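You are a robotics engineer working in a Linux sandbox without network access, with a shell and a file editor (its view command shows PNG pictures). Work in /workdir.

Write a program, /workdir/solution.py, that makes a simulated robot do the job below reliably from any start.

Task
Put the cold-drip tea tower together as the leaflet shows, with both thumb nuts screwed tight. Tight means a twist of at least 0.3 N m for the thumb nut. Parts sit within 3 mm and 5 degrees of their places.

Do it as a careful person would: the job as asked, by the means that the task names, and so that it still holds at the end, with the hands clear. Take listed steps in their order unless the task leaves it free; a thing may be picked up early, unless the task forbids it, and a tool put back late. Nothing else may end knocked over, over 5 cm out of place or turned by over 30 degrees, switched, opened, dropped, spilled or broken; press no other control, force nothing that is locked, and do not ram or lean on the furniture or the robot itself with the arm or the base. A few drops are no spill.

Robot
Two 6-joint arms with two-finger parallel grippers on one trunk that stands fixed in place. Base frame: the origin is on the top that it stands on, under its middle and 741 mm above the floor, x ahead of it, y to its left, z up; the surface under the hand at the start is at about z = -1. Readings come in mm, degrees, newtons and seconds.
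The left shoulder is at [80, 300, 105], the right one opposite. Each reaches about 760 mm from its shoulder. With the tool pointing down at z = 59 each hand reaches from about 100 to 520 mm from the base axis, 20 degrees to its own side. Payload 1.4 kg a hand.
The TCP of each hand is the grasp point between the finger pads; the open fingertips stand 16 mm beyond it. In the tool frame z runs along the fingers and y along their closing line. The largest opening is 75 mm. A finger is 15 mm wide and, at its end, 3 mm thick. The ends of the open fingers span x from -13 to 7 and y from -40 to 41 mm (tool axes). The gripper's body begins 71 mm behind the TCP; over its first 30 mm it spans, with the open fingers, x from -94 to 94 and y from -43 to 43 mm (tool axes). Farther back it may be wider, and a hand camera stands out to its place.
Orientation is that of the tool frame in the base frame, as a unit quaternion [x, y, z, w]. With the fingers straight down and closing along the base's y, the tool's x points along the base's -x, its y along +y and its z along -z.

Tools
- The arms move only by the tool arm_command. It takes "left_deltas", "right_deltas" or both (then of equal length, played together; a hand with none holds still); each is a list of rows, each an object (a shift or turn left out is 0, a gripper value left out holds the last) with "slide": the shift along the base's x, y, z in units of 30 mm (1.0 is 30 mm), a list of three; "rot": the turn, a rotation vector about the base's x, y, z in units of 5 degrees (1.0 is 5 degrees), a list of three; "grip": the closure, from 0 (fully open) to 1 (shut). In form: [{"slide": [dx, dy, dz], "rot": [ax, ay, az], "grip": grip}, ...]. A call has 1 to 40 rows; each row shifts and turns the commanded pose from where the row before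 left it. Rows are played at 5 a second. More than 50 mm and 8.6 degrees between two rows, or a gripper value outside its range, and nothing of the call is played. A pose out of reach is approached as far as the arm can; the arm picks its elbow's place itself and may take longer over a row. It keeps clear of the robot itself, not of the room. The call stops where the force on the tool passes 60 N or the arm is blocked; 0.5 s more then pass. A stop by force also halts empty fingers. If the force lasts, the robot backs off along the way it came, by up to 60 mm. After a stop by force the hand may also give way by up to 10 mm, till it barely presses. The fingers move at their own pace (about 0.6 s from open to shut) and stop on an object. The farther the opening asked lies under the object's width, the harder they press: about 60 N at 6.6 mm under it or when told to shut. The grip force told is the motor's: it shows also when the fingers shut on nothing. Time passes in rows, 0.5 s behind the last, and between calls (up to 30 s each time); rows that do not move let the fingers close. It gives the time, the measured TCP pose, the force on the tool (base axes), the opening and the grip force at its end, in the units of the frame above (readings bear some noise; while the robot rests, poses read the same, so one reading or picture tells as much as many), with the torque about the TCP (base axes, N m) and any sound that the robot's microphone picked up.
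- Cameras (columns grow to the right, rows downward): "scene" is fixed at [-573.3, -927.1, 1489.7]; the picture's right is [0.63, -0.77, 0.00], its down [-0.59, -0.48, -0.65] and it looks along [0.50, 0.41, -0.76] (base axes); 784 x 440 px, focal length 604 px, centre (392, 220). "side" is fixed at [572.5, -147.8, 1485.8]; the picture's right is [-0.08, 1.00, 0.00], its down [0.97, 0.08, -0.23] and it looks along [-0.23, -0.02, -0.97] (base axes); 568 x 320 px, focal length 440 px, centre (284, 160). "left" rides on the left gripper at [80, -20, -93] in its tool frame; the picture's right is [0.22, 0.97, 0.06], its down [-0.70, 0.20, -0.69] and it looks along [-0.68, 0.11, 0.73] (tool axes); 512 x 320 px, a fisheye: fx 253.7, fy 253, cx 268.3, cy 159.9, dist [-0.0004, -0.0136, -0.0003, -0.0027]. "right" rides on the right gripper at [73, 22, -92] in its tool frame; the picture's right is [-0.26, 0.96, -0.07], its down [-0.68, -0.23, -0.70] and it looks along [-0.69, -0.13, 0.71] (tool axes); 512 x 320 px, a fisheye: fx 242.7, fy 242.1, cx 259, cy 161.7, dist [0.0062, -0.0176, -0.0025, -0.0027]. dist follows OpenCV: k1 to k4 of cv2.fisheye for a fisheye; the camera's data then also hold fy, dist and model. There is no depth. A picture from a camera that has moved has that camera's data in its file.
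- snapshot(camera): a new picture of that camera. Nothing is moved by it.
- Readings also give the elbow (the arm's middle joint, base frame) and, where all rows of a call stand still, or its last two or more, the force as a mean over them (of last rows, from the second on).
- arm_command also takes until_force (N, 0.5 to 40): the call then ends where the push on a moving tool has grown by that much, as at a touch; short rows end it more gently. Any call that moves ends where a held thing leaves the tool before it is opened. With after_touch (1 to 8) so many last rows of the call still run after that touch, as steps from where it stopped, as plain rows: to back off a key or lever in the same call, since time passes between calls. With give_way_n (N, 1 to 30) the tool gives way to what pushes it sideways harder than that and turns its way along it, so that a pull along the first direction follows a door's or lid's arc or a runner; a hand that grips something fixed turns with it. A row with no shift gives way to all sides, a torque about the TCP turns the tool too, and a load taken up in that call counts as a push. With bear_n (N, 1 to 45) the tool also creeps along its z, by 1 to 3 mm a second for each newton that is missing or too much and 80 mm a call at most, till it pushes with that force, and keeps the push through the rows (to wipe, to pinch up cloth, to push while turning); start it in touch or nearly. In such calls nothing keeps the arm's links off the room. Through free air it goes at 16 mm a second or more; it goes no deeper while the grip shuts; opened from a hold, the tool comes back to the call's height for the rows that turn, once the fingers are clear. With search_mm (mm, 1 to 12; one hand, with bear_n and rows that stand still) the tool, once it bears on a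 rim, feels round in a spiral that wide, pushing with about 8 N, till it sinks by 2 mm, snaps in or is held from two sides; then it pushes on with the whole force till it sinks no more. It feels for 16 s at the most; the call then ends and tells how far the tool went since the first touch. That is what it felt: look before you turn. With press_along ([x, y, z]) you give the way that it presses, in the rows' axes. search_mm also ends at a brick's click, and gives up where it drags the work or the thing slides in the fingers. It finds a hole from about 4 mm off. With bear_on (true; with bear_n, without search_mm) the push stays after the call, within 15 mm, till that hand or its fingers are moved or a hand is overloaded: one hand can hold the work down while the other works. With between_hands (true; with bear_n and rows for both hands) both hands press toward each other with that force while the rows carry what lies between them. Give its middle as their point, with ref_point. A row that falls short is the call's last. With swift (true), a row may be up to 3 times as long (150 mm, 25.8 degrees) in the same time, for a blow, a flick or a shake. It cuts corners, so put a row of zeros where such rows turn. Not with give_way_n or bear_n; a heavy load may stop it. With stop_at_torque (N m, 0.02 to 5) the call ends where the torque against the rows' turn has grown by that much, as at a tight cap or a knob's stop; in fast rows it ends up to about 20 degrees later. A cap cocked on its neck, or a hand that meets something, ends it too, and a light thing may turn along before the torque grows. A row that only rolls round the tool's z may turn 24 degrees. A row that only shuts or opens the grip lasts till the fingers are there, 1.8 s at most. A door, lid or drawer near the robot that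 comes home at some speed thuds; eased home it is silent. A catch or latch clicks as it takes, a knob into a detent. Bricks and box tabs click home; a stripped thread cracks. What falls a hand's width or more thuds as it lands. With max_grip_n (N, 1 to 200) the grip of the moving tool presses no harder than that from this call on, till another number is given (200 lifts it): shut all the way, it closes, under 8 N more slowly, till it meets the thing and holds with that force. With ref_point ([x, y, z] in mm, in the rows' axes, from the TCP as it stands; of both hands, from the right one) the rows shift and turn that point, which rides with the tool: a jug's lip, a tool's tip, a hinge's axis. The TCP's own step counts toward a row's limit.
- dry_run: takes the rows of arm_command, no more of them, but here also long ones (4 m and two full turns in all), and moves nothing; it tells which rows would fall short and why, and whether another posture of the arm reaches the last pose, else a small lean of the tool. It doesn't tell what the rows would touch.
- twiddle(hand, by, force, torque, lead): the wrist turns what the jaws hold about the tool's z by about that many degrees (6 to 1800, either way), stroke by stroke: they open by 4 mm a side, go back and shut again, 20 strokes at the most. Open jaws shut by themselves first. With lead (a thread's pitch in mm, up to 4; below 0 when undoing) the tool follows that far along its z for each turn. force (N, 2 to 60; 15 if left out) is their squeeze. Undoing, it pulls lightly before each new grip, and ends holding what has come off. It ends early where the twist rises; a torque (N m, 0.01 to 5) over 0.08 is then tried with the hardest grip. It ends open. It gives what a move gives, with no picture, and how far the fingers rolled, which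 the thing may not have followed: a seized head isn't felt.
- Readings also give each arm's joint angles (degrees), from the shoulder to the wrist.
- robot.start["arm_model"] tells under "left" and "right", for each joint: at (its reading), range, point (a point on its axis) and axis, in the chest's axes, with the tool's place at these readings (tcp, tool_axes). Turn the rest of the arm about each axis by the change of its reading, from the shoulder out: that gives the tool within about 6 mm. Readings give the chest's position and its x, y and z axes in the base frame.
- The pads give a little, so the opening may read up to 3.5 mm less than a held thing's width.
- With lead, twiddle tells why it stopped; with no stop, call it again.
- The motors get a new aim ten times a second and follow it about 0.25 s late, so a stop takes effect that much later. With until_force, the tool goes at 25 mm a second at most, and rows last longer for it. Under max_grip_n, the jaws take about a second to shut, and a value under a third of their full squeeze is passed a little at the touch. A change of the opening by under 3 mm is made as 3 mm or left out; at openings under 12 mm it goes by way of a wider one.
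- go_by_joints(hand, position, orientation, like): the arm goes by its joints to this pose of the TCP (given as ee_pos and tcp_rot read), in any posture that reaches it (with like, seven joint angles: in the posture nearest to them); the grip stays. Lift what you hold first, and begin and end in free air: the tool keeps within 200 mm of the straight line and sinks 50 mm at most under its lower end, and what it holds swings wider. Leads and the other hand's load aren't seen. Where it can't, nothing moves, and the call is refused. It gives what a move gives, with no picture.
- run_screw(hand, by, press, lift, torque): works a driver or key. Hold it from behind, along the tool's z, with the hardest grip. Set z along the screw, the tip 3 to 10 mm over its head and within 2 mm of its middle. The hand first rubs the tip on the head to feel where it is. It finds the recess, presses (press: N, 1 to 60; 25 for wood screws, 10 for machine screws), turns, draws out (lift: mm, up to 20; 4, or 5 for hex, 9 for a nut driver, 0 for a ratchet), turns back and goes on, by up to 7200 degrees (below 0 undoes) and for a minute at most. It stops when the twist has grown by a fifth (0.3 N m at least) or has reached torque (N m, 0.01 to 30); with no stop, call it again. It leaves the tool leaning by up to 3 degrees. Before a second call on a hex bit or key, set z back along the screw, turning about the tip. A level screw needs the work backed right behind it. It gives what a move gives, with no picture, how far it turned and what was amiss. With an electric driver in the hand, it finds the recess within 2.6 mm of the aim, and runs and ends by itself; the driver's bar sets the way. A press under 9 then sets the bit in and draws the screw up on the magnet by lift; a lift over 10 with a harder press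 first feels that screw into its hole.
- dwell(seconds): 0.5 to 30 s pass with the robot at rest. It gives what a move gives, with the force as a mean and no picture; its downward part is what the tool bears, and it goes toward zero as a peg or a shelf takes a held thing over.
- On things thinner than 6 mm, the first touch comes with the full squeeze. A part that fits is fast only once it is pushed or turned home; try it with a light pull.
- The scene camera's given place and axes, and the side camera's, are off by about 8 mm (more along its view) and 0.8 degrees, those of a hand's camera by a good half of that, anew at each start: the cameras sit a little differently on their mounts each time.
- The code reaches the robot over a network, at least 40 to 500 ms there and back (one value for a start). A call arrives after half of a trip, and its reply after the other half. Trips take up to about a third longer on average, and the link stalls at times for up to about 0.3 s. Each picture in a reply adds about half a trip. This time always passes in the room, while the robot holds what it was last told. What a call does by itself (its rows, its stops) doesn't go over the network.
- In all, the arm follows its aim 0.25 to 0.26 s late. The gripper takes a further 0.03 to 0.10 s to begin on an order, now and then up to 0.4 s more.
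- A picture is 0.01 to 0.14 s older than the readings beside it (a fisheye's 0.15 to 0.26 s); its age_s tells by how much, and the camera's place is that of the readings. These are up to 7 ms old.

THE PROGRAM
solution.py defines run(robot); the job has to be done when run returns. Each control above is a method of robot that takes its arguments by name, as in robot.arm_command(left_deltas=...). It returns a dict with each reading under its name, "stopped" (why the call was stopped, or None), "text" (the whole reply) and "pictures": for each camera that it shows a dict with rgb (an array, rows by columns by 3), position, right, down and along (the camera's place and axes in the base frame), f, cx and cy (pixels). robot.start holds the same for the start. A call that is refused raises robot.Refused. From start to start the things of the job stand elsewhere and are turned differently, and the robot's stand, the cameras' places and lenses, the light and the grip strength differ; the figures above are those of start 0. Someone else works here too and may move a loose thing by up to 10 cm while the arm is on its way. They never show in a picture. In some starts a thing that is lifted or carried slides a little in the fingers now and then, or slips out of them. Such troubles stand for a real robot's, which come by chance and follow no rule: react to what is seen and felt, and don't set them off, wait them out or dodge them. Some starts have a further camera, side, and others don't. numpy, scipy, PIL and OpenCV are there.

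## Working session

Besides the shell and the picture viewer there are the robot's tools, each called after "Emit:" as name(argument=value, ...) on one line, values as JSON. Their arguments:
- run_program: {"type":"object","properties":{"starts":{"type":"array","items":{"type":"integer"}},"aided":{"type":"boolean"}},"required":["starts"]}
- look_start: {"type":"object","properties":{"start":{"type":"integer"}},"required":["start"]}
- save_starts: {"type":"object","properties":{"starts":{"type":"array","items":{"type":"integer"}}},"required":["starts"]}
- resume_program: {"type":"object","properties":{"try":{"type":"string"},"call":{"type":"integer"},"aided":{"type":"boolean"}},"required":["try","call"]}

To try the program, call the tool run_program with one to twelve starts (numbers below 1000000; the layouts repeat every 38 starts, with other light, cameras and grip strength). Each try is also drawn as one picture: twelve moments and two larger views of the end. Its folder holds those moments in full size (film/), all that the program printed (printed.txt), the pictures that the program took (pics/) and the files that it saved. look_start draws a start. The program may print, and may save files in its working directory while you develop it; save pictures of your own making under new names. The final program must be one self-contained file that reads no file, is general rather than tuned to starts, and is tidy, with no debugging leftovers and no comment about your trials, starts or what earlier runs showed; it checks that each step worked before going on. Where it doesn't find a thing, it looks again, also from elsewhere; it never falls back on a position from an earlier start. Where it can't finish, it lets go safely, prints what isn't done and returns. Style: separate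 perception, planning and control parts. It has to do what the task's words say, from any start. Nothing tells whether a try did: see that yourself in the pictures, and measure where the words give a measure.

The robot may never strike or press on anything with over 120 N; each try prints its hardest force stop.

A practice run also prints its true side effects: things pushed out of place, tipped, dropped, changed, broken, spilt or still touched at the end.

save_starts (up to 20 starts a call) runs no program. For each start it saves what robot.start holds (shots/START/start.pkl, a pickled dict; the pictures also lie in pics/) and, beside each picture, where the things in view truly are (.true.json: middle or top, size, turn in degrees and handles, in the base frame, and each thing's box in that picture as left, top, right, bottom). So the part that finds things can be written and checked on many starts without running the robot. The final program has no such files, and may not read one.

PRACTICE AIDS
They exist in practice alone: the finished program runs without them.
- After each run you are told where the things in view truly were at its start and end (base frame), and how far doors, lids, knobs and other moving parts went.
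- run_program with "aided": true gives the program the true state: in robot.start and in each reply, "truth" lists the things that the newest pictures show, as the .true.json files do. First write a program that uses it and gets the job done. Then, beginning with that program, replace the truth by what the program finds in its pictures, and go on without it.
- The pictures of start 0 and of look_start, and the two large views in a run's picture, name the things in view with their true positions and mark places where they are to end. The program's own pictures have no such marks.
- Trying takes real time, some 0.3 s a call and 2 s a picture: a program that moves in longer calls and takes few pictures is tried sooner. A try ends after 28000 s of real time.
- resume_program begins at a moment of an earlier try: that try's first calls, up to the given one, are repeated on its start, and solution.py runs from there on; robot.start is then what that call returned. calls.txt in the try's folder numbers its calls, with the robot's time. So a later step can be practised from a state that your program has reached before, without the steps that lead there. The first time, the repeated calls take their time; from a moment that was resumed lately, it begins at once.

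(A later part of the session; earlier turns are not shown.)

Emit:
run_program(starts=[0,2,3,4,5,6,7,8,9,10,11,12], aided=true)

```text
start 0: the program ran to its end; ended at 1961 s after 897 calls; force stops 0; side effects: none; picture: runs/026_start0/film.png
truly, at the start (base frame, mm): marble tower base middle [214.0, -149.0, 120.0], turned -172.0 degrees; glass carafe middle [506.0, -166.0, 44.0], turned -103.0 degrees; walnut shelf middle [172.0, 94.0, 5.0], turned -54.0 degrees; walnut shelf middle [324.0, 52.0, 5.0], turned 91.0 degrees; short glass beaker middle [383.0, -272.0, 33.0], turned 17.0 degrees; tall glass beaker middle [388.0, -471.0, 47.0], turned 129.0 degrees; leaf press middle [274.0, -392.0, 33.0], turned -44.0 degrees; walnut lid middle [159.0, -473.0, 15.0], turned -26.0 degrees; brass sleeve middle [300.0, 281.0, 51.0], turned -92.0 degrees; brass sleeve middle [366.0, 278.0, 51.0], turned 131.0 degrees; thumb nut middle [556.0, 27.0, 11.0], turned 133.0 degrees; thumb nut middle [436.0, -20.0, 11.0], turned -104.0 degrees; peg board middle [344.0, 267.0, 13.0], turned -85.0 degrees; tea leaf carton middle [596.0, 313.0, 62.0], turned -76.0 degrees; leaflet middle [656.0, -470.0, 136.0], turned -92.0 degrees; ribbon carton middle [577.0, 693.0, 54.0], turned -85.0 degrees
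truly, at the end (base frame, mm): marble tower base middle [215.0, -149.0, 120.0], turned -172.0 degrees; glass carafe middle [215.0, -149.0, 61.0], turned -142.0 degrees; walnut shelf middle [214.0, -150.0, 125.0], turned 8.0 degrees; walnut shelf middle [215.0, -149.0, 220.0], turned -172.0 degrees; short glass beaker middle [214.0, -150.0, 148.0], turned 77.0 degrees; tall glass beaker middle [215.0, -148.0, 257.0], turned -162.0 degrees; leaf press middle [215.0, -149.0, 168.0], turned 92.0 degrees; walnut lid middle [216.0, -148.0, 313.0], turned 147.0 degrees; brass sleeve middle [290.0, -138.0, 172.0], turned 165.0 degrees; brass sleeve middle [140.0, -160.0, 172.0], turned 7.0 degrees; thumb nut middle [140.0, -160.0, 237.0], turned -92.0 degrees; thumb nut middle [290.0, -139.0, 237.0], turned 49.0 degrees
upper shelf: the shelf sticks above its seat
The tower is complete.

start 2: the program ran to its end; ended at 1624 s after 838 calls; force stops 0; side effects: none; picture: runs/026_start2/film.png
truly, at the start (base frame, mm): marble tower base middle [250.0, -68.0, 120.0], turned -93.0 degrees; glass carafe middle [324.0, -478.0, 43.0], turned 116.0 degrees; walnut shelf middle [163.0, 139.0, 4.0], turned -172.0 degrees; walnut shelf middle [473.0, -111.0, 4.0], turned 3.0 degrees; short glass beaker middle [400.0, -485.0, 32.0], turned -50.0 degrees; tall glass beaker middle [451.0, -378.0, 46.0], turned 7.0 degrees; leaf press middle [308.0, -294.0, 32.0], turned -175.0 degrees; walnut lid middle [154.0, -389.0, 14.0], turned -108.0 degrees; brass sleeve middle [252.0, 310.0, 50.0], turned 121.0 degrees; brass sleeve middle [304.0, 268.0, 50.0], turned -119.0 degrees; thumb nut middle [628.0, 72.0, 10.0], turned -73.0 degrees; thumb nut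 middle [347.0, 39.0, 10.0], turned 128.0 degrees; peg board middle [268.0, 306.0, 13.0], turned -121.0 degrees; tea leaf carton middle [660.0, 287.0, 62.0], turned -103.0 degrees; leaflet middle [620.0, -518.0, 134.0], turned -96.0 degrees
truly, at the end (base frame, mm): marble tower base middle [297.0, -91.0, 120.0], turned -86.0 degrees; glass carafe middle [298.0, -91.0, 60.0], turned 120.0 degrees; walnut shelf middle [297.0, -90.0, 220.0], turned 94.0 degrees; walnut shelf middle [297.0, -91.0, 125.0], turned 93.0 degrees; short glass beaker middle [298.0, -90.0, 148.0], turned -16.0 degrees; tall glass beaker middle [296.0, -90.0, 258.0], turned 56.0 degrees; leaf press middle [297.0, -89.0, 168.0], turned -134.0 degrees; walnut lid middle [297.0, -90.0, 315.0], turned 68.0 degrees; brass sleeve middle [291.0, -15.0, 172.0], turned 25.0 degrees; brass sleeve middle [301.0, -167.0, 172.0], turned 132.0 degrees; thumb nut middle [292.0, -14.0, 238.0], turned -94.0 degrees; thumb nut middle [302.0, -167.0, 238.0], turned -166.0 degrees
second thumb nut: the nut is not where it was
The tower is complete.

start 3: the program ran to its end; ended at 1558 s after 882 calls; force stops 0; side effects: none; picture: runs/026_start3/film.png
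truly, at the start (base frame, mm): marble tower base middle [248.0, 181.0, 122.0], turned -177.0 degrees; glass carafe middle [449.0, 280.0, 44.0], turned 106.0 degrees; walnut shelf middle [291.0, 352.0, 4.0], turned 53.0 degrees; walnut shelf middle [481.0, 598.0, 4.0], turned -73.0 degrees; short glass beaker middle [518.0, 138.0, 32.0], turned 158.0 degrees; tall glass beaker middle [305.0, -15.0, 47.0], turned -74.0 degrees; leaf press middle [210.0, 2.0, 32.0], turned 156.0 degrees; walnut lid middle [115.0, -137.0, 14.0], turned 142.0 degrees; brass sleeve middle [310.0, 499.0, 51.0], turned 163.0 degrees; brass sleeve middle [345.0, 499.0, 51.0], turned 62.0 degrees; thumb nut middle [583.0, 276.0, 10.0], turned 175.0 degrees; thumb nut middle [386.0, 634.0, 10.0], turned -29.0 degrees; peg board middle [334.0, 497.0, 13.0], turned -73.0 degrees; leaflet middle [592.0, -188.0, 125.0], turned -86.0 degrees; kitchen printer middle [300.0, -685.0, 59.0], turned -90.0 degrees
truly, at the end (base frame, mm): marble tower base middle [259.0, 178.0, 122.0], turned -176.0 degrees; glass carafe middle [258.0, 177.0, 60.0], turned 58.0 degrees; walnut shelf middle [259.0, 179.0, 127.0], turned 4.0 degrees; walnut shelf middle [258.0, 177.0, 224.0], turned -176.0 degrees; short glass beaker middle [259.0, 179.0, 151.0], turned -139.0 degrees; tall glass beaker middle [259.0, 178.0, 263.0], turned -18.0 degrees; leaf press middle [259.0, 180.0, 171.0], turned 160.0 degrees; walnut lid middle [259.0, 177.0, 320.0], turned -124.0 degrees; brass sleeve middle [181.0, 172.0, 175.0], turned 131.0 degrees; brass sleeve middle [336.0, 184.0, 175.0], turned -5.0 degrees; thumb nut middle [336.0, 184.0, 242.0], turned -83.0 degrees; thumb nut middle [181.0, 173.0, 242.0], turned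 -8.0 degrees; kitchen printer middle [300.0, -685.0, 59.0], turned -90.0 degrees
second thumb nut: a pose is out of the left arm's reach
lid: the lid is not where it was
The tower is complete.

start 4: the program ran to its end; ended at 1374 s after 696 calls; force stops 0; side effects: none; picture: runs/026_start4/film.png
truly, at the start (base frame, mm): marble tower base middle [239.0, -134.0, 115.0], turned -2.0 degrees; glass carafe middle [302.0, -517.0, 39.0], turned -10.0 degrees; walnut shelf middle [206.0, 136.0, 1.0], turned 175.0 degrees; walnut shelf middle [399.0, 87.0, 1.0], turned -93.0 degrees; short glass beaker middle [434.0, -406.0, 28.0], turned 51.0 degrees; tall glass beaker middle [218.0, -355.0, 42.0], turned 59.0 degrees; leaf press middle [514.0, -581.0, 28.0], turned 148.0 degrees; walnut lid middle [486.0, -214.0, 10.0], turned -144.0 degrees; brass sleeve middle [423.0, 256.0, 46.0], turned 165.0 degrees; brass sleeve middle [452.0, 283.0, 46.0], turned -111.0 degrees; thumb nut middle [547.0, -50.0, 6.0], turned -1.0 degrees; thumb nut middle [314.0, 21.0, 6.0], turned -82.0 degrees; peg board middle [434.0, 264.0, 9.0], turned -65.0 degrees; tea leaf carton middle [636.0, 310.0, 60.0], turned -85.0 degrees; leaflet middle [680.0, -467.0, 120.0], turned -82.0 degrees; ribbon carton middle [600.0, 689.0, 49.0], turned -85.0 degrees
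truly, at the end (base frame, mm): marble tower base middle [245.0, -136.0, 115.0], turned -8.0 degrees; glass carafe middle [245.0, -137.0, 55.0], turned 75.0 degrees; walnut shelf middle [245.0, -136.0, 120.0], turned 172.0 degrees; walnut shelf middle [244.0, -136.0, 214.0], turned 172.0 degrees; short glass beaker middle [245.0, -136.0, 143.0], turned 163.0 degrees; tall glass beaker middle [245.0, -136.0, 251.0], turned 156.0 degrees; leaf press middle [246.0, -136.0, 163.0], turned -137.0 degrees; walnut lid middle [244.0, -136.0, 307.0], turned -152.0 degrees; brass sleeve middle [320.0, -146.0, 167.0], turned 75.0 degrees; brass sleeve middle [170.0, -126.0, 167.0], turned 134.0 degrees; thumb nut middle [170.0, -126.0, 232.0], turned -102.0 degrees; thumb nut middle [320.0, -146.0, 232.0], turned -81.0 degrees
The tower is complete.

start 5: the program ran to its end; ended at 1124 s after 347 calls; force stops 0; side effects: none; picture: runs/026_start5/film.png
truly, at the start (base frame, mm): marble tower base middle [227.0, -131.0, 109.0], turned -113.0 degrees; glass carafe middle [383.0, -330.0, 37.0], turned -98.0 degrees; walnut shelf middle [292.0, 119.0, 0.0], turned -69.0 degrees; walnut shelf middle [468.0, 9.0, 0.0], turned -45.0 degrees; short glass beaker middle [284.0, -343.0, 26.0], turned -145.0 degrees; tall glass beaker middle [461.0, -198.0, 40.0], turned 113.0 degrees; leaf press middle [209.0, -534.0, 26.0], turned 67.0 degrees; walnut lid middle [126.0, -450.0, 9.0], turned 140.0 degrees; brass sleeve middle [396.0, 281.0, 44.0], turned -2.0 degrees; brass sleeve middle [427.0, 268.0, 44.0], turned -133.0 degrees; thumb nut middle [426.0, 190.0, 6.0], turned -71.0 degrees; thumb nut middle [396.0, -149.0, 6.0], turned -54.0 degrees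; peg board middle [409.0, 278.0, 8.0], turned -104.0 degrees; leaflet middle [564.0, -507.0, 138.0], turned -96.0 degrees; tea leaf carton middle [652.0, 260.0, 57.0], turned -93.0 degrees
truly, at the end (base frame, mm): marble tower base middle [227.0, -131.0, 109.0], turned -113.0 degrees; glass carafe middle [405.0, -372.0, 22.0], turned 172.0 degrees; walnut shelf middle [292.0, 119.0, 0.0], turned -69.0 degrees; walnut shelf middle [468.0, 9.0, 0.0], turned -45.0 degrees; short glass beaker middle [284.0, -343.0, 26.0], turned -145.0 degrees; tall glass beaker middle [461.0, -198.0, 40.0], turned 113.0 degrees; leaf press middle [209.0, -534.0, 26.0], turned 67.0 degrees; walnut lid middle [126.0, -450.0, 9.0], turned 140.0 degrees; brass sleeve middle [396.0, 281.0, 44.0], turned -2.0 degrees; brass sleeve middle [427.0, 268.0, 44.0], turned -133.0 degrees; thumb nut middle [426.0, 190.0, 6.0], turned -71.0 degrees; thumb nut middle [396.0, -149.0, 6.0], turned -54.0 degrees
carafe: the right arm was stopped on its way: stopped in row 5 (right hand): the held thing left the tool; the commanded pose is now the measured one
carafe: not to be seen: carafe
carafe: not to be seen: carafe
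carafe: not to be seen: carafe
carafe: not to be seen: carafe
carafe: not to be seen: carafe
carafe: not to be seen: carafe
Giving up: not to be seen: carafe
Not done: carafe, lower shelf, short beaker, leaf press, first sleeve, second sleeve, upper shelf, first thumb nut, second thumb nut, tall beaker, lid

start 6: the program ran to its end; ended at 1603 s after 735 calls; force stops 0; side effects: none; picture: runs/026_start6/film.png
truly, at the start (base frame, mm): marble tower base middle [249.0, -116.0, 110.0], turned 77.0 degrees; glass carafe middle [475.0, -48.0, 39.0], turned -53.0 degrees; walnut shelf middle [257.0, 138.0, 3.0], turned 107.0 degrees; walnut shelf middle [413.0, 164.0, 3.0], turned -99.0 degrees; short glass beaker middle [400.0, -292.0, 29.0], turned -95.0 degrees; tall glass beaker middle [376.0, -402.0, 42.0], turned 156.0 degrees; leaf press middle [206.0, -345.0, 29.0], turned 147.0 degrees; walnut lid middle [376.0, -167.0, 12.0], turned -66.0 degrees; brass sleeve middle [307.0, 394.0, 46.0], turned 97.0 degrees; brass sleeve middle [336.0, 366.0, 46.0], turned 19.0 degrees; thumb nut middle [231.0, 321.0, 8.0], turned -162.0 degrees; thumb nut middle [501.0, 105.0, 8.0], turned 63.0 degrees; peg board middle [325.0, 388.0, 11.0], turned -119.0 degrees; leaflet middle [641.0, -384.0, 136.0], turned -96.0 degrees; tea leaf carton middle [637.0, 357.0, 62.0], turned -88.0 degrees
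truly, at the end (base frame, mm): marble tower base middle [263.0, -97.0, 110.0], turned 72.0 degrees; glass carafe middle [263.0, -97.0, 55.0], turned -146.0 degrees; walnut shelf middle [263.0, -96.0, 115.0], turned 72.0 degrees; walnut shelf middle [263.0, -96.0, 204.0], turned -108.0 degrees; short glass beaker middle [264.0, -96.0, 137.0], turned -114.0 degrees; tall glass beaker middle [263.0, -96.0, 240.0], turned -177.0 degrees; leaf press middle [263.0, -96.0, 156.0], turned -111.0 degrees; walnut lid middle [263.0, -96.0, 292.0], turned -107.0 degrees; brass sleeve middle [241.0, -164.0, 160.0], turned 31.0 degrees; brass sleeve middle [285.0, -29.0, 160.0], turned -8.0 degrees; thumb nut middle [240.0, -164.0, 221.0], turned 91.0 degrees; thumb nut middle [285.0, -29.0, 221.0], turned 77.0 degrees
upper shelf: a move is out of the left arm's reach
The tower is complete.

start 7: the program ran to its end; ended at 995 s after 585 calls; force stops 0; side effects: drip carafe is still touched; picture: runs/026_start7/film.png
truly, at the start (base frame, mm): marble tower base middle [287.0, -106.0, 104.0], turned 22.0 degrees; glass carafe middle [383.0, -620.0, 33.0], turned -73.0 degrees; walnut shelf middle [155.0, 104.0, -4.0], turned -106.0 degrees; walnut shelf middle [338.0, 87.0, -4.0], turned -82.0 degrees; short glass beaker middle [469.0, -222.0, 22.0], turned 125.0 degrees; tall glass beaker middle [231.0, -321.0, 35.0], turned -9.0 degrees; leaf press middle [371.0, -370.0, 22.0], turned -53.0 degrees; walnut lid middle [459.0, -495.0, 5.0], turned -115.0 degrees; brass sleeve middle [215.0, 291.0, 39.0], turned 163.0 degrees; brass sleeve middle [298.0, 270.0, 39.0], turned -128.0 degrees; thumb nut middle [479.0, -142.0, 2.0], turned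 -169.0 degrees; thumb nut middle [531.0, -167.0, 2.0], turned 32.0 degrees; peg board middle [256.0, 283.0, 4.0], turned -104.0 degrees; tea leaf carton middle [627.0, 276.0, 58.0], turned -95.0 degrees; leaflet middle [626.0, -419.0, 125.0], turned -86.0 degrees; ribbon carton middle [640.0, 657.0, 43.0], turned -89.0 degrees
truly, at the end (base frame, mm): marble tower base middle [287.0, -106.0, 104.0], turned 22.0 degrees; glass carafe middle [239.0, -515.0, 411.0], turned -6.0 degrees; walnut shelf middle [155.0, 104.0, -4.0], turned -106.0 degrees; walnut shelf middle [338.0, 87.0, -4.0], turned -82.0 degrees; short glass beaker middle [469.0, -222.0, 22.0], turned 125.0 degrees; tall glass beaker middle [231.0, -321.0, 35.0], turned -9.0 degrees; leaf press middle [371.0, -370.0, 22.0], turned -53.0 degrees; walnut lid middle [459.0, -495.0, 5.0], turned -115.0 degrees; brass sleeve middle [215.0, 291.0, 39.0], turned 163.0 degrees; brass sleeve middle [298.0, 270.0, 39.0], turned -128.0 degrees; thumb nut middle [479.0, -142.0, 2.0], turned -169.0 degrees; thumb nut middle [531.0, -167.0, 2.0], turned 32.0 degrees
carafe: the carafe does not go in
carafe: the carafe is not where it was
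carafe: the carafe does not go in
carafe: the carafe does not go in
carafe: there is no room to put the carafe down
carafe: there is no room to put the carafe down
carafe: there is no room to put the carafe down
Giving up: there is no room to put the carafe down
While clearing the hands: there is no room to put the carafe down
Not done: carafe, lower shelf, short beaker, leaf press, first sleeve, second sleeve, upper shelf, first thumb nut, second thumb nut, tall beaker, lid

start 8: the program ran to its end; ended at 1482 s after 693 calls; force stops 0; side effects: none; picture: runs/026_start8/film.png
truly, at the start (base frame, mm): marble tower base middle [302.0, -137.0, 123.0], turned -82.0 degrees; glass carafe middle [331.0, -376.0, 44.0], turned 37.0 degrees; walnut shelf middle [516.0, -82.0, 3.0], turned 45.0 degrees; walnut shelf middle [389.0, 119.0, 3.0], turned -152.0 degrees; short glass beaker middle [146.0, -87.0, 32.0], turned 23.0 degrees; tall glass beaker middle [201.0, -546.0, 47.0], turned 117.0 degrees; leaf press middle [155.0, -226.0, 32.0], turned 49.0 degrees; walnut lid middle [154.0, -380.0, 13.0], turned -23.0 degrees; brass sleeve middle [295.0, 280.0, 51.0], turned -67.0 degrees; brass sleeve middle [353.0, 257.0, 51.0], turned 133.0 degrees; thumb nut middle [256.0, -1.0, 9.0], turned -113.0 degrees; thumb nut middle [466.0, 247.0, 9.0], turned -9.0 degrees; peg board middle [328.0, 257.0, 12.0], turned -109.0 degrees; tea leaf carton middle [658.0, 289.0, 58.0], turned -93.0 degrees; leaflet middle [605.0, -501.0, 140.0], turned -90.0 degrees
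truly, at the end (base frame, mm): marble tower base middle [301.0, -137.0, 123.0], turned -84.0 degrees; glass carafe middle [301.0, -138.0, 61.0], turned 38.0 degrees; walnut shelf middle [301.0, -136.0, 128.0], turned 96.0 degrees; walnut shelf middle [301.0, -137.0, 227.0], turned -85.0 degrees; short glass beaker middle [302.0, -136.0, 152.0], turned -17.0 degrees; tall glass beaker middle [302.0, -137.0, 267.0], turned -112.0 degrees; leaf press middle [302.0, -136.0, 174.0], turned 128.0 degrees; walnut lid middle [302.0, -137.0, 325.0], turned -137.0 degrees; brass sleeve middle [309.0, -217.0, 178.0], turned -83.0 degrees; brass sleeve middle [294.0, -59.0, 178.0], turned 112.0 degrees; thumb nut middle [309.0, -216.0, 246.0], turned 106.0 degrees; thumb nut middle [294.0, -58.0, 246.0], turned 77.0 degrees
lower shelf: the shelf is not where it was
The tower is complete.

start 9: the program ran to its end; ended at 1244 s after 440 calls; force stops 0; side effects: none; picture: runs/026_start9/film.png
truly, at the start (base frame, mm): marble tower base middle [268.0, 66.0, 115.0], turned -112.0 degrees; glass carafe middle [374.0, -240.0, 42.0], turned -147.0 degrees; walnut shelf middle [204.0, 362.0, 5.0], turned -78.0 degrees; walnut shelf middle [364.0, 451.0, 5.0], turned -66.0 degrees; short glass beaker middle [464.0, 107.0, 31.0], turned 132.0 degrees; tall glass beaker middle [431.0, -96.0, 45.0], turned -75.0 degrees; leaf press middle [472.0, 244.0, 31.0], turned -150.0 degrees; walnut lid middle [161.0, -142.0, 14.0], turned 44.0 degrees; brass sleeve middle [238.0, 596.0, 49.0], turned -69.0 degrees; brass sleeve middle [312.0, 561.0, 49.0], turned 71.0 degrees; thumb nut middle [386.0, 256.0, 11.0], turned 158.0 degrees; thumb nut middle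 [509.0, 432.0, 11.0], turned -170.0 degrees; leaflet middle [627.0, -239.0, 133.0], turned -94.0 degrees; peg board middle [288.0, 579.0, 13.0], turned -92.0 degrees; tea leaf carton middle [691.0, 561.0, 66.0], turned -93.0 degrees; kitchen printer middle [242.0, -698.0, 60.0], turned -94.0 degrees
truly, at the end (base frame, mm): marble tower base middle [269.0, 66.0, 115.0], turned -112.0 degrees; glass carafe middle [326.0, -181.0, 27.0], turned 148.0 degrees; walnut shelf middle [204.0, 362.0, 5.0], turned -78.0 degrees; walnut shelf middle [364.0, 451.0, 5.0], turned -66.0 degrees; short glass beaker middle [464.0, 107.0, 31.0], turned 132.0 degrees; tall glass beaker middle [431.0, -96.0, 45.0], turned -75.0 degrees; leaf press middle [472.0, 244.0, 31.0], turned -150.0 degrees; walnut lid middle [161.0, -142.0, 14.0], turned 44.0 degrees; brass sleeve middle [238.0, 596.0, 49.0], turned -69.0 degrees; brass sleeve middle [312.0, 561.0, 49.0], turned 71.0 degrees; thumb nut middle [386.0, 256.0, 11.0], turned 158.0 degrees; thumb nut middle [509.0, 432.0, 11.0], turned -170.0 degrees; kitchen printer middle [242.0, -698.0, 60.0], turned -94.0 degrees; peg board middle [288.0, 579.0, 13.0], turned -92.0 degrees
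carafe: the carafe does not go in
carafe: the carafe is not where it was
carafe: not to be seen: carafe
carafe: not to be seen: carafe
carafe: the carafe is not where it was
carafe: not to be seen: carafe
carafe: not to be seen: carafe
Giving up: not to be seen: carafe
Not done: carafe, lower shelf, short beaker, leaf press, first sleeve, second sleeve, upper shelf, first thumb nut, second thumb nut, tall beaker, lid

start 10: the program ran to its end; ended at 2561 s after 1470 calls; force stops 0; side effects: none; picture: runs/026_start10/film.png
truly, at the start (base frame, mm): marble tower base middle [317.0, -142.0, 112.0], turned -2.0 degrees; glass carafe middle [242.0, -444.0, 36.0], turned 172.0 degrees; walnut shelf middle [200.0, 60.0, -3.0], turned -28.0 degrees; walnut shelf middle [385.0, 42.0, -3.0], turned -89.0 degrees; short glass beaker middle [347.0, -308.0, 24.0], turned 2.0 degrees; tall glass beaker middle [183.0, -522.0, 39.0], turned -161.0 degrees; leaf press middle [377.0, -587.0, 24.0], turned 140.0 degrees; walnut lid middle [467.0, -373.0, 6.0], turned 159.0 degrees; brass sleeve middle [195.0, 229.0, 43.0], turned 171.0 degrees; brass sleeve middle [294.0, 212.0, 43.0], turned -49.0 degrees; thumb nut middle [393.0, 180.0, 2.0], turned -36.0 degrees; thumb nut middle [524.0, -174.0, 2.0], turned 102.0 degrees; peg board middle [245.0, 225.0, 5.0], turned -112.0 degrees; tea leaf carton middle [614.0, 276.0, 56.0], turned -81.0 degrees; leaflet middle [674.0, -543.0, 124.0], turned -86.0 degrees; ribbon carton middle [616.0, 644.0, 41.0], turned -87.0 degrees
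truly, at the end (base frame, mm): marble tower base middle [322.0, -139.0, 112.0], turned -3.0 degrees; glass carafe middle [322.0, -140.0, 52.0], turned 136.0 degrees; walnut shelf middle [321.0, -139.0, 117.0], turned 178.0 degrees; walnut shelf middle [321.0, -139.0, 214.0], turned 178.0 degrees; short glass beaker middle [322.0, -139.0, 141.0], turned 44.0 degrees; tall glass beaker middle [322.0, -139.0, 251.0], turned -21.0 degrees; leaf press middle [323.0, -138.0, 161.0], turned -103.0 degrees; walnut lid middle [323.0, -139.0, 308.0], turned -167.0 degrees; brass sleeve middle [245.0, -136.0, 165.0], turned 93.0 degrees; brass sleeve middle [399.0, -143.0, 165.0], turned -82.0 degrees; thumb nut middle [245.0, -136.0, 231.0], turned 123.0 degrees; thumb nut middle [399.0, -143.0, 231.0], turned -76.0 degrees
carafe: the carafe does not go in
carafe: the carafe does not go in
carafe: the carafe does not go in
carafe: the carafe does not go in
carafe: the carafe does not go in
carafe: the carafe does not go in
second thumb nut: a pose is out of the left arm's reach
second thumb nut: a pose is out of the left arm's reach
second thumb nut: the base is not where it was
second thumb nut: a pose is out of the left arm's reach
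second thumb nut: a pose is out of the left arm's reach
The tower is complete.

start 11: the program ran to its end; ended at 740 s after 354 calls; force stops 0; side effects: none; picture: runs/026_start11/film.png
truly, at the start (base frame, mm): marble tower base middle [316.0, 198.0, 109.0], turned -96.0 degrees; glass carafe middle [387.0, -60.0, 39.0], turned -125.0 degrees; walnut shelf middle [315.0, 403.0, 4.0], turned 0.0 degrees; walnut shelf middle [433.0, 592.0, 4.0], turned -54.0 degrees; short glass beaker middle [177.0, 78.0, 29.0], turned 54.0 degrees; tall glass beaker middle [419.0, 160.0, 42.0], turned 86.0 degrees; leaf press middle [294.0, -234.0, 29.0], turned 98.0 degrees; walnut lid middle [315.0, 43.0, 13.0], turned -152.0 degrees; brass sleeve middle [234.0, 568.0, 46.0], turned -79.0 degrees; brass sleeve middle [267.0, 569.0, 46.0], turned 77.0 degrees; thumb nut middle [472.0, 109.0, 9.0], turned -97.0 degrees; thumb nut middle [465.0, 362.0, 9.0], turned -46.0 degrees; leaflet middle [609.0, -187.0, 141.0], turned -98.0 degrees; peg board middle [246.0, 569.0, 11.0], turned -116.0 degrees; tea leaf carton middle [674.0, 533.0, 63.0], turned -88.0 degrees
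truly, at the end (base frame, mm): marble tower base middle [330.0, 203.0, 109.0], turned -90.0 degrees; glass carafe middle [329.0, 204.0, 54.0], turned -81.0 degrees; walnut shelf middle [330.0, 203.0, 201.0], turned -90.0 degrees; walnut shelf middle [330.0, 204.0, 114.0], turned -90.0 degrees; short glass beaker middle [331.0, 203.0, 135.0], turned 84.0 degrees; tall glass beaker middle [419.0, 160.0, 42.0], turned 86.0 degrees; leaf press middle [331.0, 203.0, 153.0], turned 165.0 degrees; walnut lid middle [315.0, 43.0, 13.0], turned -152.0 degrees; brass sleeve middle [329.0, 134.0, 157.0], turned -147.0 degrees; brass sleeve middle [330.0, 273.0, 157.0], turned -9.0 degrees; thumb nut middle [472.0, 109.0, 9.0], turned -97.0 degrees; thumb nut middle [330.0, 134.0, 220.0], turned 38.0 degrees; kitchen printer middle [203.0, -715.0, 59.0], turned -97.0 degrees
leaf press: the press is not where it was
first thumb nut: the fingers did not close properly on the nut
first thumb nut: a move is out of the right arm's reach
first thumb nut: a move is out of the right arm's reach
first thumb nut: a move is out of the right arm's reach
first thumb nut: a move is out of the right arm's reach
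first thumb nut: a move is out of the right arm's reach
first thumb nut: a move is out of the right arm's reach
Giving up: a move is out of the right arm's reach
While clearing the hands: a move is out of the right arm's reach
Not done: first thumb nut, second thumb nut, tall beaker, lid

start 12: the program ran to its end; ended at 276 s after 134 calls; force stops 0; side effects: none; picture: runs/026_start12/film.png
truly, at the start (base frame, mm): marble tower base middle [325.0, 87.0, 106.0], turned -128.0 degrees; glass carafe middle [549.0, -15.0, 35.0], turned -109.0 degrees; walnut shelf middle [280.0, 361.0, -2.0], turned -125.0 degrees; walnut shelf middle [636.0, 197.0, -2.0], turned 58.0 degrees; short glass beaker middle [468.0, -246.0, 24.0], turned -92.0 degrees; tall glass beaker middle [297.0, -252.0, 37.0], turned -169.0 degrees; leaf press middle [376.0, -129.0, 24.0], turned -36.0 degrees; walnut lid middle [196.0, -133.0, 7.0], turned -119.0 degrees; brass sleeve middle [234.0, 529.0, 41.0], turned 168.0 degrees; brass sleeve middle [270.0, 537.0, 41.0], turned -153.0 degrees; thumb nut middle [515.0, 505.0, 4.0], turned -136.0 degrees; thumb nut middle [463.0, 245.0, 4.0], turned -30.0 degrees; leaflet middle [637.0, -288.0, 125.0], turned -93.0 degrees; peg board middle [247.0, 539.0, 6.0], turned -72.0 degrees; tea leaf carton middle [659.0, 522.0, 55.0], turned -91.0 degrees
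truly, at the end (base frame, mm): marble tower base middle [325.0, 87.0, 106.0], turned -128.0 degrees; glass carafe middle [169.0, 169.0, 35.0], turned -138.0 degrees; walnut shelf middle [280.0, 361.0, -2.0], turned -125.0 degrees; walnut shelf middle [636.0, 197.0, -2.0], turned 58.0 degrees; short glass beaker middle [468.0, -246.0, 24.0], turned -92.0 degrees; tall glass beaker middle [297.0, -252.0, 37.0], turned -169.0 degrees; leaf press middle [376.0, -129.0, 24.0], turned -36.0 degrees; walnut lid middle [196.0, -133.0, 7.0], turned -119.0 degrees; brass sleeve middle [234.0, 529.0, 41.0], turned 168.0 degrees; brass sleeve middle [270.0, 537.0, 41.0], turned -153.0 degrees; thumb nut middle [515.0, 505.0, 4.0], turned -136.0 degrees; thumb nut middle [463.0, 245.0, 4.0], turned -30.0 degrees
carafe: the carafe does not go in
carafe: a move is out of the left arm's reach
carafe: a move is out of the left arm's reach
carafe: a move is out of the left arm's reach
carafe: a move is out of the left arm's reach
carafe: a move is out of the left arm's reach
carafe: a move is out of the left arm's reach
Giving up: a move is out of the left arm's reach
While clearing the hands: a move is out of the left arm's reach
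Not done: carafe, lower shelf, short beaker, leaf press, first sleeve, second sleeve, upper shelf, first thumb nut, second thumb nut, tall beaker, lid
```

```bash
cd /workdir && wc -l src/*.py && ls runs | tail -20 && cat dev/n.sh
```

```text
   127 src/a_geometry.py
   189 src/b_robot.py
   255 src/c_kit.py
   114 src/d_pictures.py
   121 src/e_belief.py
   278 src/f_tracking.py
   137 src/g_finding.py
    38 src/h_terrain.py
   191 src/m_paths.py
   267 src/n_plans.py
    54 src/o_viewpoints.py
   179 src/s_control.py
   139 src/t_scout.py
   305 src/u_handling.py
   126 src/v_job.py
  2520 total
022_start16
022_start19
023_start0
023_start1
023_start16
023_start19
024_start0
025_start0
026_start0
026_start10
026_start11
026_start12
026_start2
026_start3
026_start4
026_start5
026_start6
026_start7
026_start8
026_start9
#!/bin/bash
# n.sh RUN FROM TO
awk -v a=$2 -v b=$3 '/^  look|^  !!/{n=$2} n>=a && n<=b' /workdir/runs/$1/notes.txt | grep -v "^  survey\|CHECKPOINT\|^  File\|^    \|^Trace" | sed 's/in base//; s/  */ /g' | cut -c1-${4:-170}
```

```bash
cd /workdir && cat src/v_job.py src/u_handling.py
```

```text
# =============================================================================
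# The job
# =============================================================================

class Job:
    """Goes through the leaflet's steps, checks each, and tries again after trouble."""

    TRIES = 7

    def __init__(self, rig):
        self.rig, self.belief, self.scout = rig, rig.belief, Scout(rig)
        self.handler = Handler(rig, self.scout)
        self.to_do, self.lost = list(STEPS), {}

    def part_at(self, step):
        seat = site_of(step, self.belief).local[:3, 3]
        return next((part for part in self.belief.parts if part.carrier is self.belief.base
                     and part.kind == step.kind and norm(self.belief.local(part)[:3, 3] - seat) < 30), None)

    def fit_part(self, step, variety):
        """Brings a part to a step's seat, by way of the table or with the tower pulled nearer if need be."""
        rig, site = self.rig, site_of(step, self.belief)
        for _ in range(8):
            parts = [part for part in self.belief.parts if part.kind == step.kind and part.carrier == TABLE]
            if not parts:
                raise Trouble(f"there is no {step.kind} on the table")
            plan = rig.planner(variety).route(parts, site)
            if plan is None:
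                self.handler.drag_base(*rig.planner().drag())
                continue
            self.handler.pick(plan)
            self.handler.place(plan.hand, plan.site)
            if plan.site is site:
                return
        raise Trouble(f"the {step.name} cannot be brought within reach")

    def run_down(self, step):
        stroke = self.rig.planner().free_stroke(step)
        if stroke:
            self.rig.park(other_hand(stroke.hand))
            with Screwer(self.handler, self.part_at(step), stroke) as screwer:
                screwer.run_down()

    def tighten(self, step, variety):
        for _ in range(4):
            plan = self.rig.planner(variety).braced_stroke(step)
            if plan:
                self.handler.take_post(plan[0], 30)
                try:
                    with Screwer(self.handler, self.part_at(step), plan[1]) as screwer:
                        return screwer.tighten()
                finally:
                    self.handler.leave_post(plan[0])
            self.handler.drag_base(*self.rig.planner().drag())
        raise Trouble(f"the {step.name} cannot be reached for turning")

    def lose(self, part):
        if part.located:
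            self.lost[part], part.carrier = self.rig.frame(part)[:3, 3], None

    def free_hands(self):
        """Puts down what the hands hold and takes them clear."""
        rig = self.rig
        for hand in HANDS:
            part = rig.held(hand)
            if part and self.handler.grips(hand, part.kind):
                self.handler.set_down(hand)
            elif part:
                self.lose(part)
        for hand in HANDS:
            if joint_distance(rig.joints[hand], parked(hand)) > 50:
                rig.withdraw(hand)

    def recover(self, trouble):
        if isinstance(trouble, Gone):
            self.lose(trouble.part)
        self.free_hands()
        for part, last_seen in list(self.lost.items()):
            self.scout.find_again(part, last_seen)
            del self.lost[part]

    def carry_out(self, step):
        trouble = None
        for attempt in range(self.TRIES):
            try:
                if trouble:
                    self.recover(trouble)
                if not self.part_at(step):
                    self.fit_part(step, max(attempt - 1, 0))
                    if step.kind == "nut":
                        self.run_down(step)
                if step.kind == "nut":
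                    self.tighten(step, attempt)
                return
            except Trouble as error:
                trouble = error
                print(f"{step.name}: {error}")
        raise trouble

    def assemble(self):
        while self.to_do:
            self.carry_out(self.to_do[0])
            del self.to_do[0]

    def wind_up(self):
        """Leaves the hands empty and clear, and tells what is not done."""
        parking = [functools.partial(self.rig.park, hand) for hand in HANDS]
        for action in [self.free_hands] * bool(self.to_do) + parking:
            try:
                action()
            except Trouble as error:
                print(f"While clearing the hands: {error}")
        print("Not done: " + ", ".join(step.name for step in self.to_do) if self.to_do else "The tower is complete.")


def run(robot):
    job = Job(Rig(robot))
    try:
        job.scout.survey()
        job.assemble()
    except Trouble as error:
        print(f"Giving up: {error}")
    finally:
        job.wind_up()


# =============================================================================
# Control: picking, placing, and screwing
# =============================================================================

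class Handler:
    """Carries out planned transfers under the hand's own camera."""

    GRASPED = np.array([0.8, 0.5, 0.8, 0.7 * DEG, 2 * DEG, 0.7 * DEG])
    SEATED = np.array([0.8, 0.8, 1.5, 1 * DEG, 1 * DEG, 0.5 * DEG])
    PROBE = 6.0

    def __init__(self, rig, scout):
        self.rig, self.belief, self.scout = rig, rig.belief, scout

    def grips(self, hand, kind):
        """Whether the fingers stand as far apart as they do on this kind of part."""
        return -6 < self.rig.arms[hand].gap - HANDLES[kind].width * self.belief.scale < 6

    def reach_over(self, hand, tool, heights):
        """Goes to the first of some heights over a pose at which the arm is at ease."""
        tools = shifted(tool, np.outer(heights, EZ))
        strain = self.rig.workspace(hand).strain(tools, self.rig.arms[hand].gap)
        self.rig.reach(hand, tools[np.append(strain[:-1] < 1.5, True).argmax()])

    def find(self, hand, part):
        """Looks at a part that the hand is coming to, and tells whether it shows."""
        before = self.rig.frame(part)
        self.belief.loosen(part, on_table(1, 0.5 * DEG))
        match = self.rig.look(hand, [part]).match(part)
        if match.missed:
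            raise Gone(part)
        if norm((self.rig.frame(part) - before)[:3, 3]) > 10:
            raise Trouble(f"the {part.kind} has shifted")
        return match.seen

    def pick(self, plan):
        rig, belief, hand, part = self.rig, self.belief, plan.hand, plan.part
        arm, held = rig.arms[hand], inverse(rig.frame(part)) @ plan.grasp
        rig.park(other_hand(hand))
        arm.open_to(opening(part.kind, belief.scale, 20))
        self.reach_over(hand, backed(plan.grasp, STAND_OFF), (60, 30, 0))
        seen = self.find(hand, part)
        self.scout.check_neighbours(hand, part)
        rig.reach(hand, backed(rig.frame(part) @ held, STAND_OFF))
        for distance in (30, 0):
            if not arm.glide(backed(rig.frame(part) @ held, distance), until_force=20):
                raise Trouble(f"the hand met something near the {part.kind}")
            seen |= self.find(hand, part)
        if not seen:
            raise Gone(part)
        arm.settle(rig.frame(part) @ held, 0.8)
        arm.shut(HANDLES[part.kind].squeeze)
        if not self.grips(hand, part.kind):
            arm.open_to(opening(part.kind, belief.scale, 20))
            raise Trouble(f"the fingers did not close properly on the {part.kind}")
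        frame, across = rig.frame(part), arm.tool[:3, 1]
        frame = shifted(frame, across * ((arm.tool - frame @ held)[:3, 3] @ across))
        belief.put(part, hand, frame, np.zeros(6), rig.joints)
        belief.loosen(part, self.GRASPED * (3 if part.kind == "shelf" else 1), PAD)
        for _ in range(2):
            short = LIFT - (rig.frame(part) - frame)[2, 3]
            if short > 8:
                arm.glide(shifted(arm.tool, short * EZ))
                self.watch(hand)

    def watch(self, hand):
        """Looks how the held part sits now."""
        part = self.rig.held(hand)
        if not self.grips(hand, part.kind):
            raise Gone(part)
        self.rig.look(hand)

    def place(self, hand, site):
        """Brings the held part down on a site and lets go of it."""
        rig, belief, part = self.rig, self.belief, self.rig.held(hand)
        strain, release = plan_release(rig.workspace(hand), part, site)
        if not np.isfinite(strain):
            raise Trouble(f"the {part.kind} cannot be put in place as it is held")
        self.reach_over(hand, release, site.drop + np.array([35, 22, HOVER]))
        fitting = Fitting(self, hand, site, release[:3, :3])
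        try:
            fitting.enter()
            fitting.lower()
        except Trouble:
            if self.grips(hand, part.kind):
                fitting.move(site.drop + HOVER, 4)
                raise
            if not fitting.entered:
                raise
        self.let_go(hand, site)

    def let_go(self, hand, site):
        rig, belief, part = self.rig, self.belief, self.rig.held(hand)
        frame = rig.frame(part)
        rig.arms[hand].open_to(opening(part.kind, belief.scale, 14))
        if site.carrier == TABLE:
            belief.put(part, TABLE, upright((*frame[:2, 3], belief.level), yaw_of(frame)), on_table(2, 1 * DEG))
        else:
            belief.put(part, site.carrier, site.frame(belief), self.SEATED)
            belief.loosen(belief.base, on_table(0.5, 0.3 * DEG))
        rig.withdraw(hand)
        if not rig.look(hand, [part]).match(part).seen:
            self.scout.confirm(hand, part)

    def set_down(self, hand):
        """Puts the held part on a free place of the table."""
        rig, part = self.rig, self.rig.held(hand)
        space = rig.workspace(hand)
        for site in free_sites(space, part, Planner.MIDDLE + (150 if hand == "left" else -150) * EY):
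            if np.isfinite(plan_release(space, part, site)[0]):
                return self.place(hand, site)
        raise Trouble(f"there is no room to put the {part.kind} down")

    def take_post(self, plan, squeeze):
        rig, belief, arm = self.rig, self.belief, self.rig.arms[plan.hand]
        held = inverse(rig.frame(belief.base)) @ plan.tool
        rig.park(other_hand(plan.hand))
        arm.open_to(opening("base", belief.scale, 20))
        rig.reach(plan.hand, shifted(plan.tool, plan.way_out))
        for share in (0.4, 0):
            self.find(plan.hand, belief.base)
            if not arm.glide(shifted(rig.frame(belief.base) @ held, share * plan.way_out), until_force=20):
                raise Trouble("the hand met something near the post")
        self.find(plan.hand, belief.base)
        arm.settle(rig.frame(belief.base) @ held, 0.7)
        arm.shut(squeeze)
        belief.loosen(belief.base, on_table(1, 0.5 * DEG))
        if not self.grips(plan.hand, "base"):
            self.leave_post(plan)
            raise Trouble("the fingers did not close properly on the post")

    def leave_post(self, plan):
        arm = self.rig.arms[plan.hand]
        arm.open_to(opening("base", self.belief.scale, 20))
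        arm.glide(shifted(arm.tool, plan.way_out))
        self.belief.loosen(self.belief.base, on_table(1, 0.5 * DEG))
        self.rig.look(plan.hand)

    def drag_base(self, plan, shift):
        """Slides the tower over the table by one of its posts."""
        belief, arm = self.belief, self.rig.arms[plan.hand]
        self.take_post(plan, 200)
        start = arm.tool
        try:
            for share in (0.5, 1):
                before = arm.tool
                arm.glide(shifted(start, share * shift), 2, until_force=35)
                belief.base.local = shifted(belief.base.local, (arm.tool - before)[:3, 3] * [1, 1, 0])
                belief.loosen(belief.base, on_table(3, 2 * DEG))
                self.rig.look(plan.hand)
        finally:
            self.leave_post(plan)


class Fitting:
    """Lines a held part up with its site and lowers it, looking after each move."""

    def __init__(self, handler, hand, site, rotation):
        self.handler, self.rig, self.belief = handler, handler.rig, handler.belief
        self.hand, self.arm, self.part = hand, self.rig.arms[hand], self.rig.held(hand)
        self.site, self.rotation = site, rotation
        self.aside, self.entered = np.zeros(3), False

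    def tool_at(self, height):
        goal = shifted(self.site.frame(self.belief), self.aside + height * EZ)
        return tool_for(self.part, self.belief.local(self.part), goal, self.rotation)

    def misfit(self):
        """How far the part's foot, or each hole of a shelf, is from its place."""
        frame, goal = self.rig.frame(self.part), self.site.frame(self.belief)
        points = np.outer([-ROD_X, ROD_X] if self.part.kind == "shelf" else [0], EX) * self.belief.scale
        return apply(frame, points) - apply(goal, points * np.sign(frame[:3, 0] @ goal[:3, 0])) - self.aside

    def move(self, height, pace, **options):
        """Takes the part to a height over its place, and tells how much higher it has stayed."""
        self.arm.glide(self.tool_at(height), pace, **options)
        if self.site.carrier != TABLE and height < self.site.drop:
            self.belief.loosen(self.belief.base, on_table(1.2, 0.6 * DEG))
        self.handler.watch(self.hand)
        return self.misfit()[:, 2].max() - height

    def line_up(self):
        site, height = self.site, self.site.drop + 4.5
        for _ in range(6):
            self.arm.glide(self.tool_at(height), 3, until_force=20)
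            self.arm.settle(self.tool_at(height), site.tolerance, self.belief.local(self.part)[:3, 3])
            self.handler.watch(self.hand)
            if norm(self.misfit()[:, :2]).max() < site.tolerance:
                break

    def enter(self):
        """Tries the part on its guide, and a little to the side if it does not go in."""
        self.handler.watch(self.hand)
        for aside in (0 * EX, 0 * EX, EX, -EX, EY, -EY):
            self.aside = 1.5 * aside
            self.line_up()
            depth = min(Handler.PROBE, self.site.drop)
            self.entered = not depth or self.move(self.site.drop - depth, 1.5, until_force=20) < depth - 2.5
            if self.entered:
                self.aside = np.zeros(3)
                return
        raise Trouble(f"the {self.part.kind} does not go in")

    def lower(self):
        """Slides the part down to its seat, easing it off where it sticks."""
        snags = 0
        while self.misfit()[:, 2].mean() > 1.5:
            height = self.misfit()[:, 2].mean()
            height = height - 40 if height > 48 else -1
            if self.move(height, 4 if height > 0 else 2.5, until_force=20) > 5:
                snags += 1
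                if snags > 3:
                    raise Trouble(f"the {self.part.kind} sticks above its seat")
                self.move(self.misfit()[:, 2].mean() + 3, 2)
            elif height < 0:
                break


class Screwer:
    """Turns a thumb nut stroke by stroke; as a context it brings the hand to the nut and away again."""

    RISING, TIGHT, ENOUGH = 0.24, 0.5, 0.42
    FREE_THREAD, WHOLE_THREAD = 4.7 * 360 * DEG, 9 * 360 * DEG

    def __init__(self, handler, nut, stroke):
        self.handler, self.rig, self.belief = handler, handler.rig, handler.belief
        self.nut, self.stroke, self.arm = nut, stroke, handler.rig.arms[stroke.hand]
        self.gap, self.sweep, self.twists = opening("nut", self.belief.scale, 13), stroke.first - stroke.last, []

    def __enter__(self):
        self.arm.open_to(self.gap)
        self.rig.reach(self.stroke.hand, self.tools(np.pi, 25)[0])
        self.look()
        self.arm.glide(self.tools(np.pi)[0], 3, until_force=20)
        return self

    def __exit__(self, *trouble):
        self.arm.open_to(self.gap)
        self.rig.withdraw(self.stroke.hand)
        self.look()

    def tools(self, spacing, lift=0.0):
        stroke, centre = self.stroke, self.rig.frame(self.nut)[:3, 3] + NUT_GRIP + lift * EZ
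        headings = np.linspace(stroke.first, stroke.last, 2 + int(self.sweep / spacing))
        return np.array([hold(centre, heading, stroke.tilt) for heading in headings])

    def look(self):
        self.belief.loosen(self.nut, np.array([0, 0, 0.5, 0, 0, 0]))
        self.belief.loosen(self.belief.base, on_table(0.8, 0.4 * DEG))
        self.rig.look(self.stroke.hand)

    def grip(self):
        self.look()
        self.arm.settle(self.tools(np.pi)[0], 0.8, tries=2)
        self.arm.shut(200)
        if not self.handler.grips(self.stroke.hand, "nut"):
            raise Trouble("the fingers did not close properly on the nut")

    def turn_freely(self):
        """One quick stroke; tells whether the nut still runs easily."""
        if not self.arm.trace(self.tools(8 * DEG)[1:], stop_at_torque=0.2):
            return False
        height = self.belief.local(self.nut)[2, 3] - UPPER_DECK * self.belief.scale
        self.nut.local = shifted(self.nut.local, -np.clip(height, 0, PITCH * self.sweep / (2 * np.pi)) * EZ)
        return self.arm.twist < self.RISING

    def turn_with_feeling(self):
        """One stroke in small steps; tells whether the twist has stayed at that of a tight nut."""
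        for tool in self.tools(5 * DEG)[1:]:
            self.arm.trace(tool[None])
            self.twists.append(self.arm.twist)
            if sum(self.twists[-3:]) > 3 * self.TIGHT:
                return True
        return sum(twist > self.ENOUGH for twist in self.twists[-40:]) >= 6

    def swing_back(self):
        self.arm.open_to(self.gap)
        tools = self.tools(8 * DEG)
        nearest = (tools[:, :3, :3] * self.arm.tool[:3, :3]).sum((1, 2)).argmax()
        self.arm.trace(tools[nearest::-1])

    def run_down(self):
        """Spins the nut down most of its thread, short of the shelf."""
        for stroke in range(int(self.FREE_THREAD * self.belief.scale / self.sweep)):
            if stroke:
                self.swing_back()
            self.grip()
            if not self.turn_freely():
                break

    def tighten(self):
        """Turns the nut until it is tight; the other hand has to hold the tower."""
        easy = True
        for _ in range(int(self.WHOLE_THREAD / self.sweep)):
            self.grip()
            if easy:
                easy = self.turn_freely()
            elif self.turn_with_feeling():
                return
            else:
                easy = max(self.twists[-4:]) < self.RISING
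            self.swing_back()
        raise Trouble("the nut does not get tight")
```

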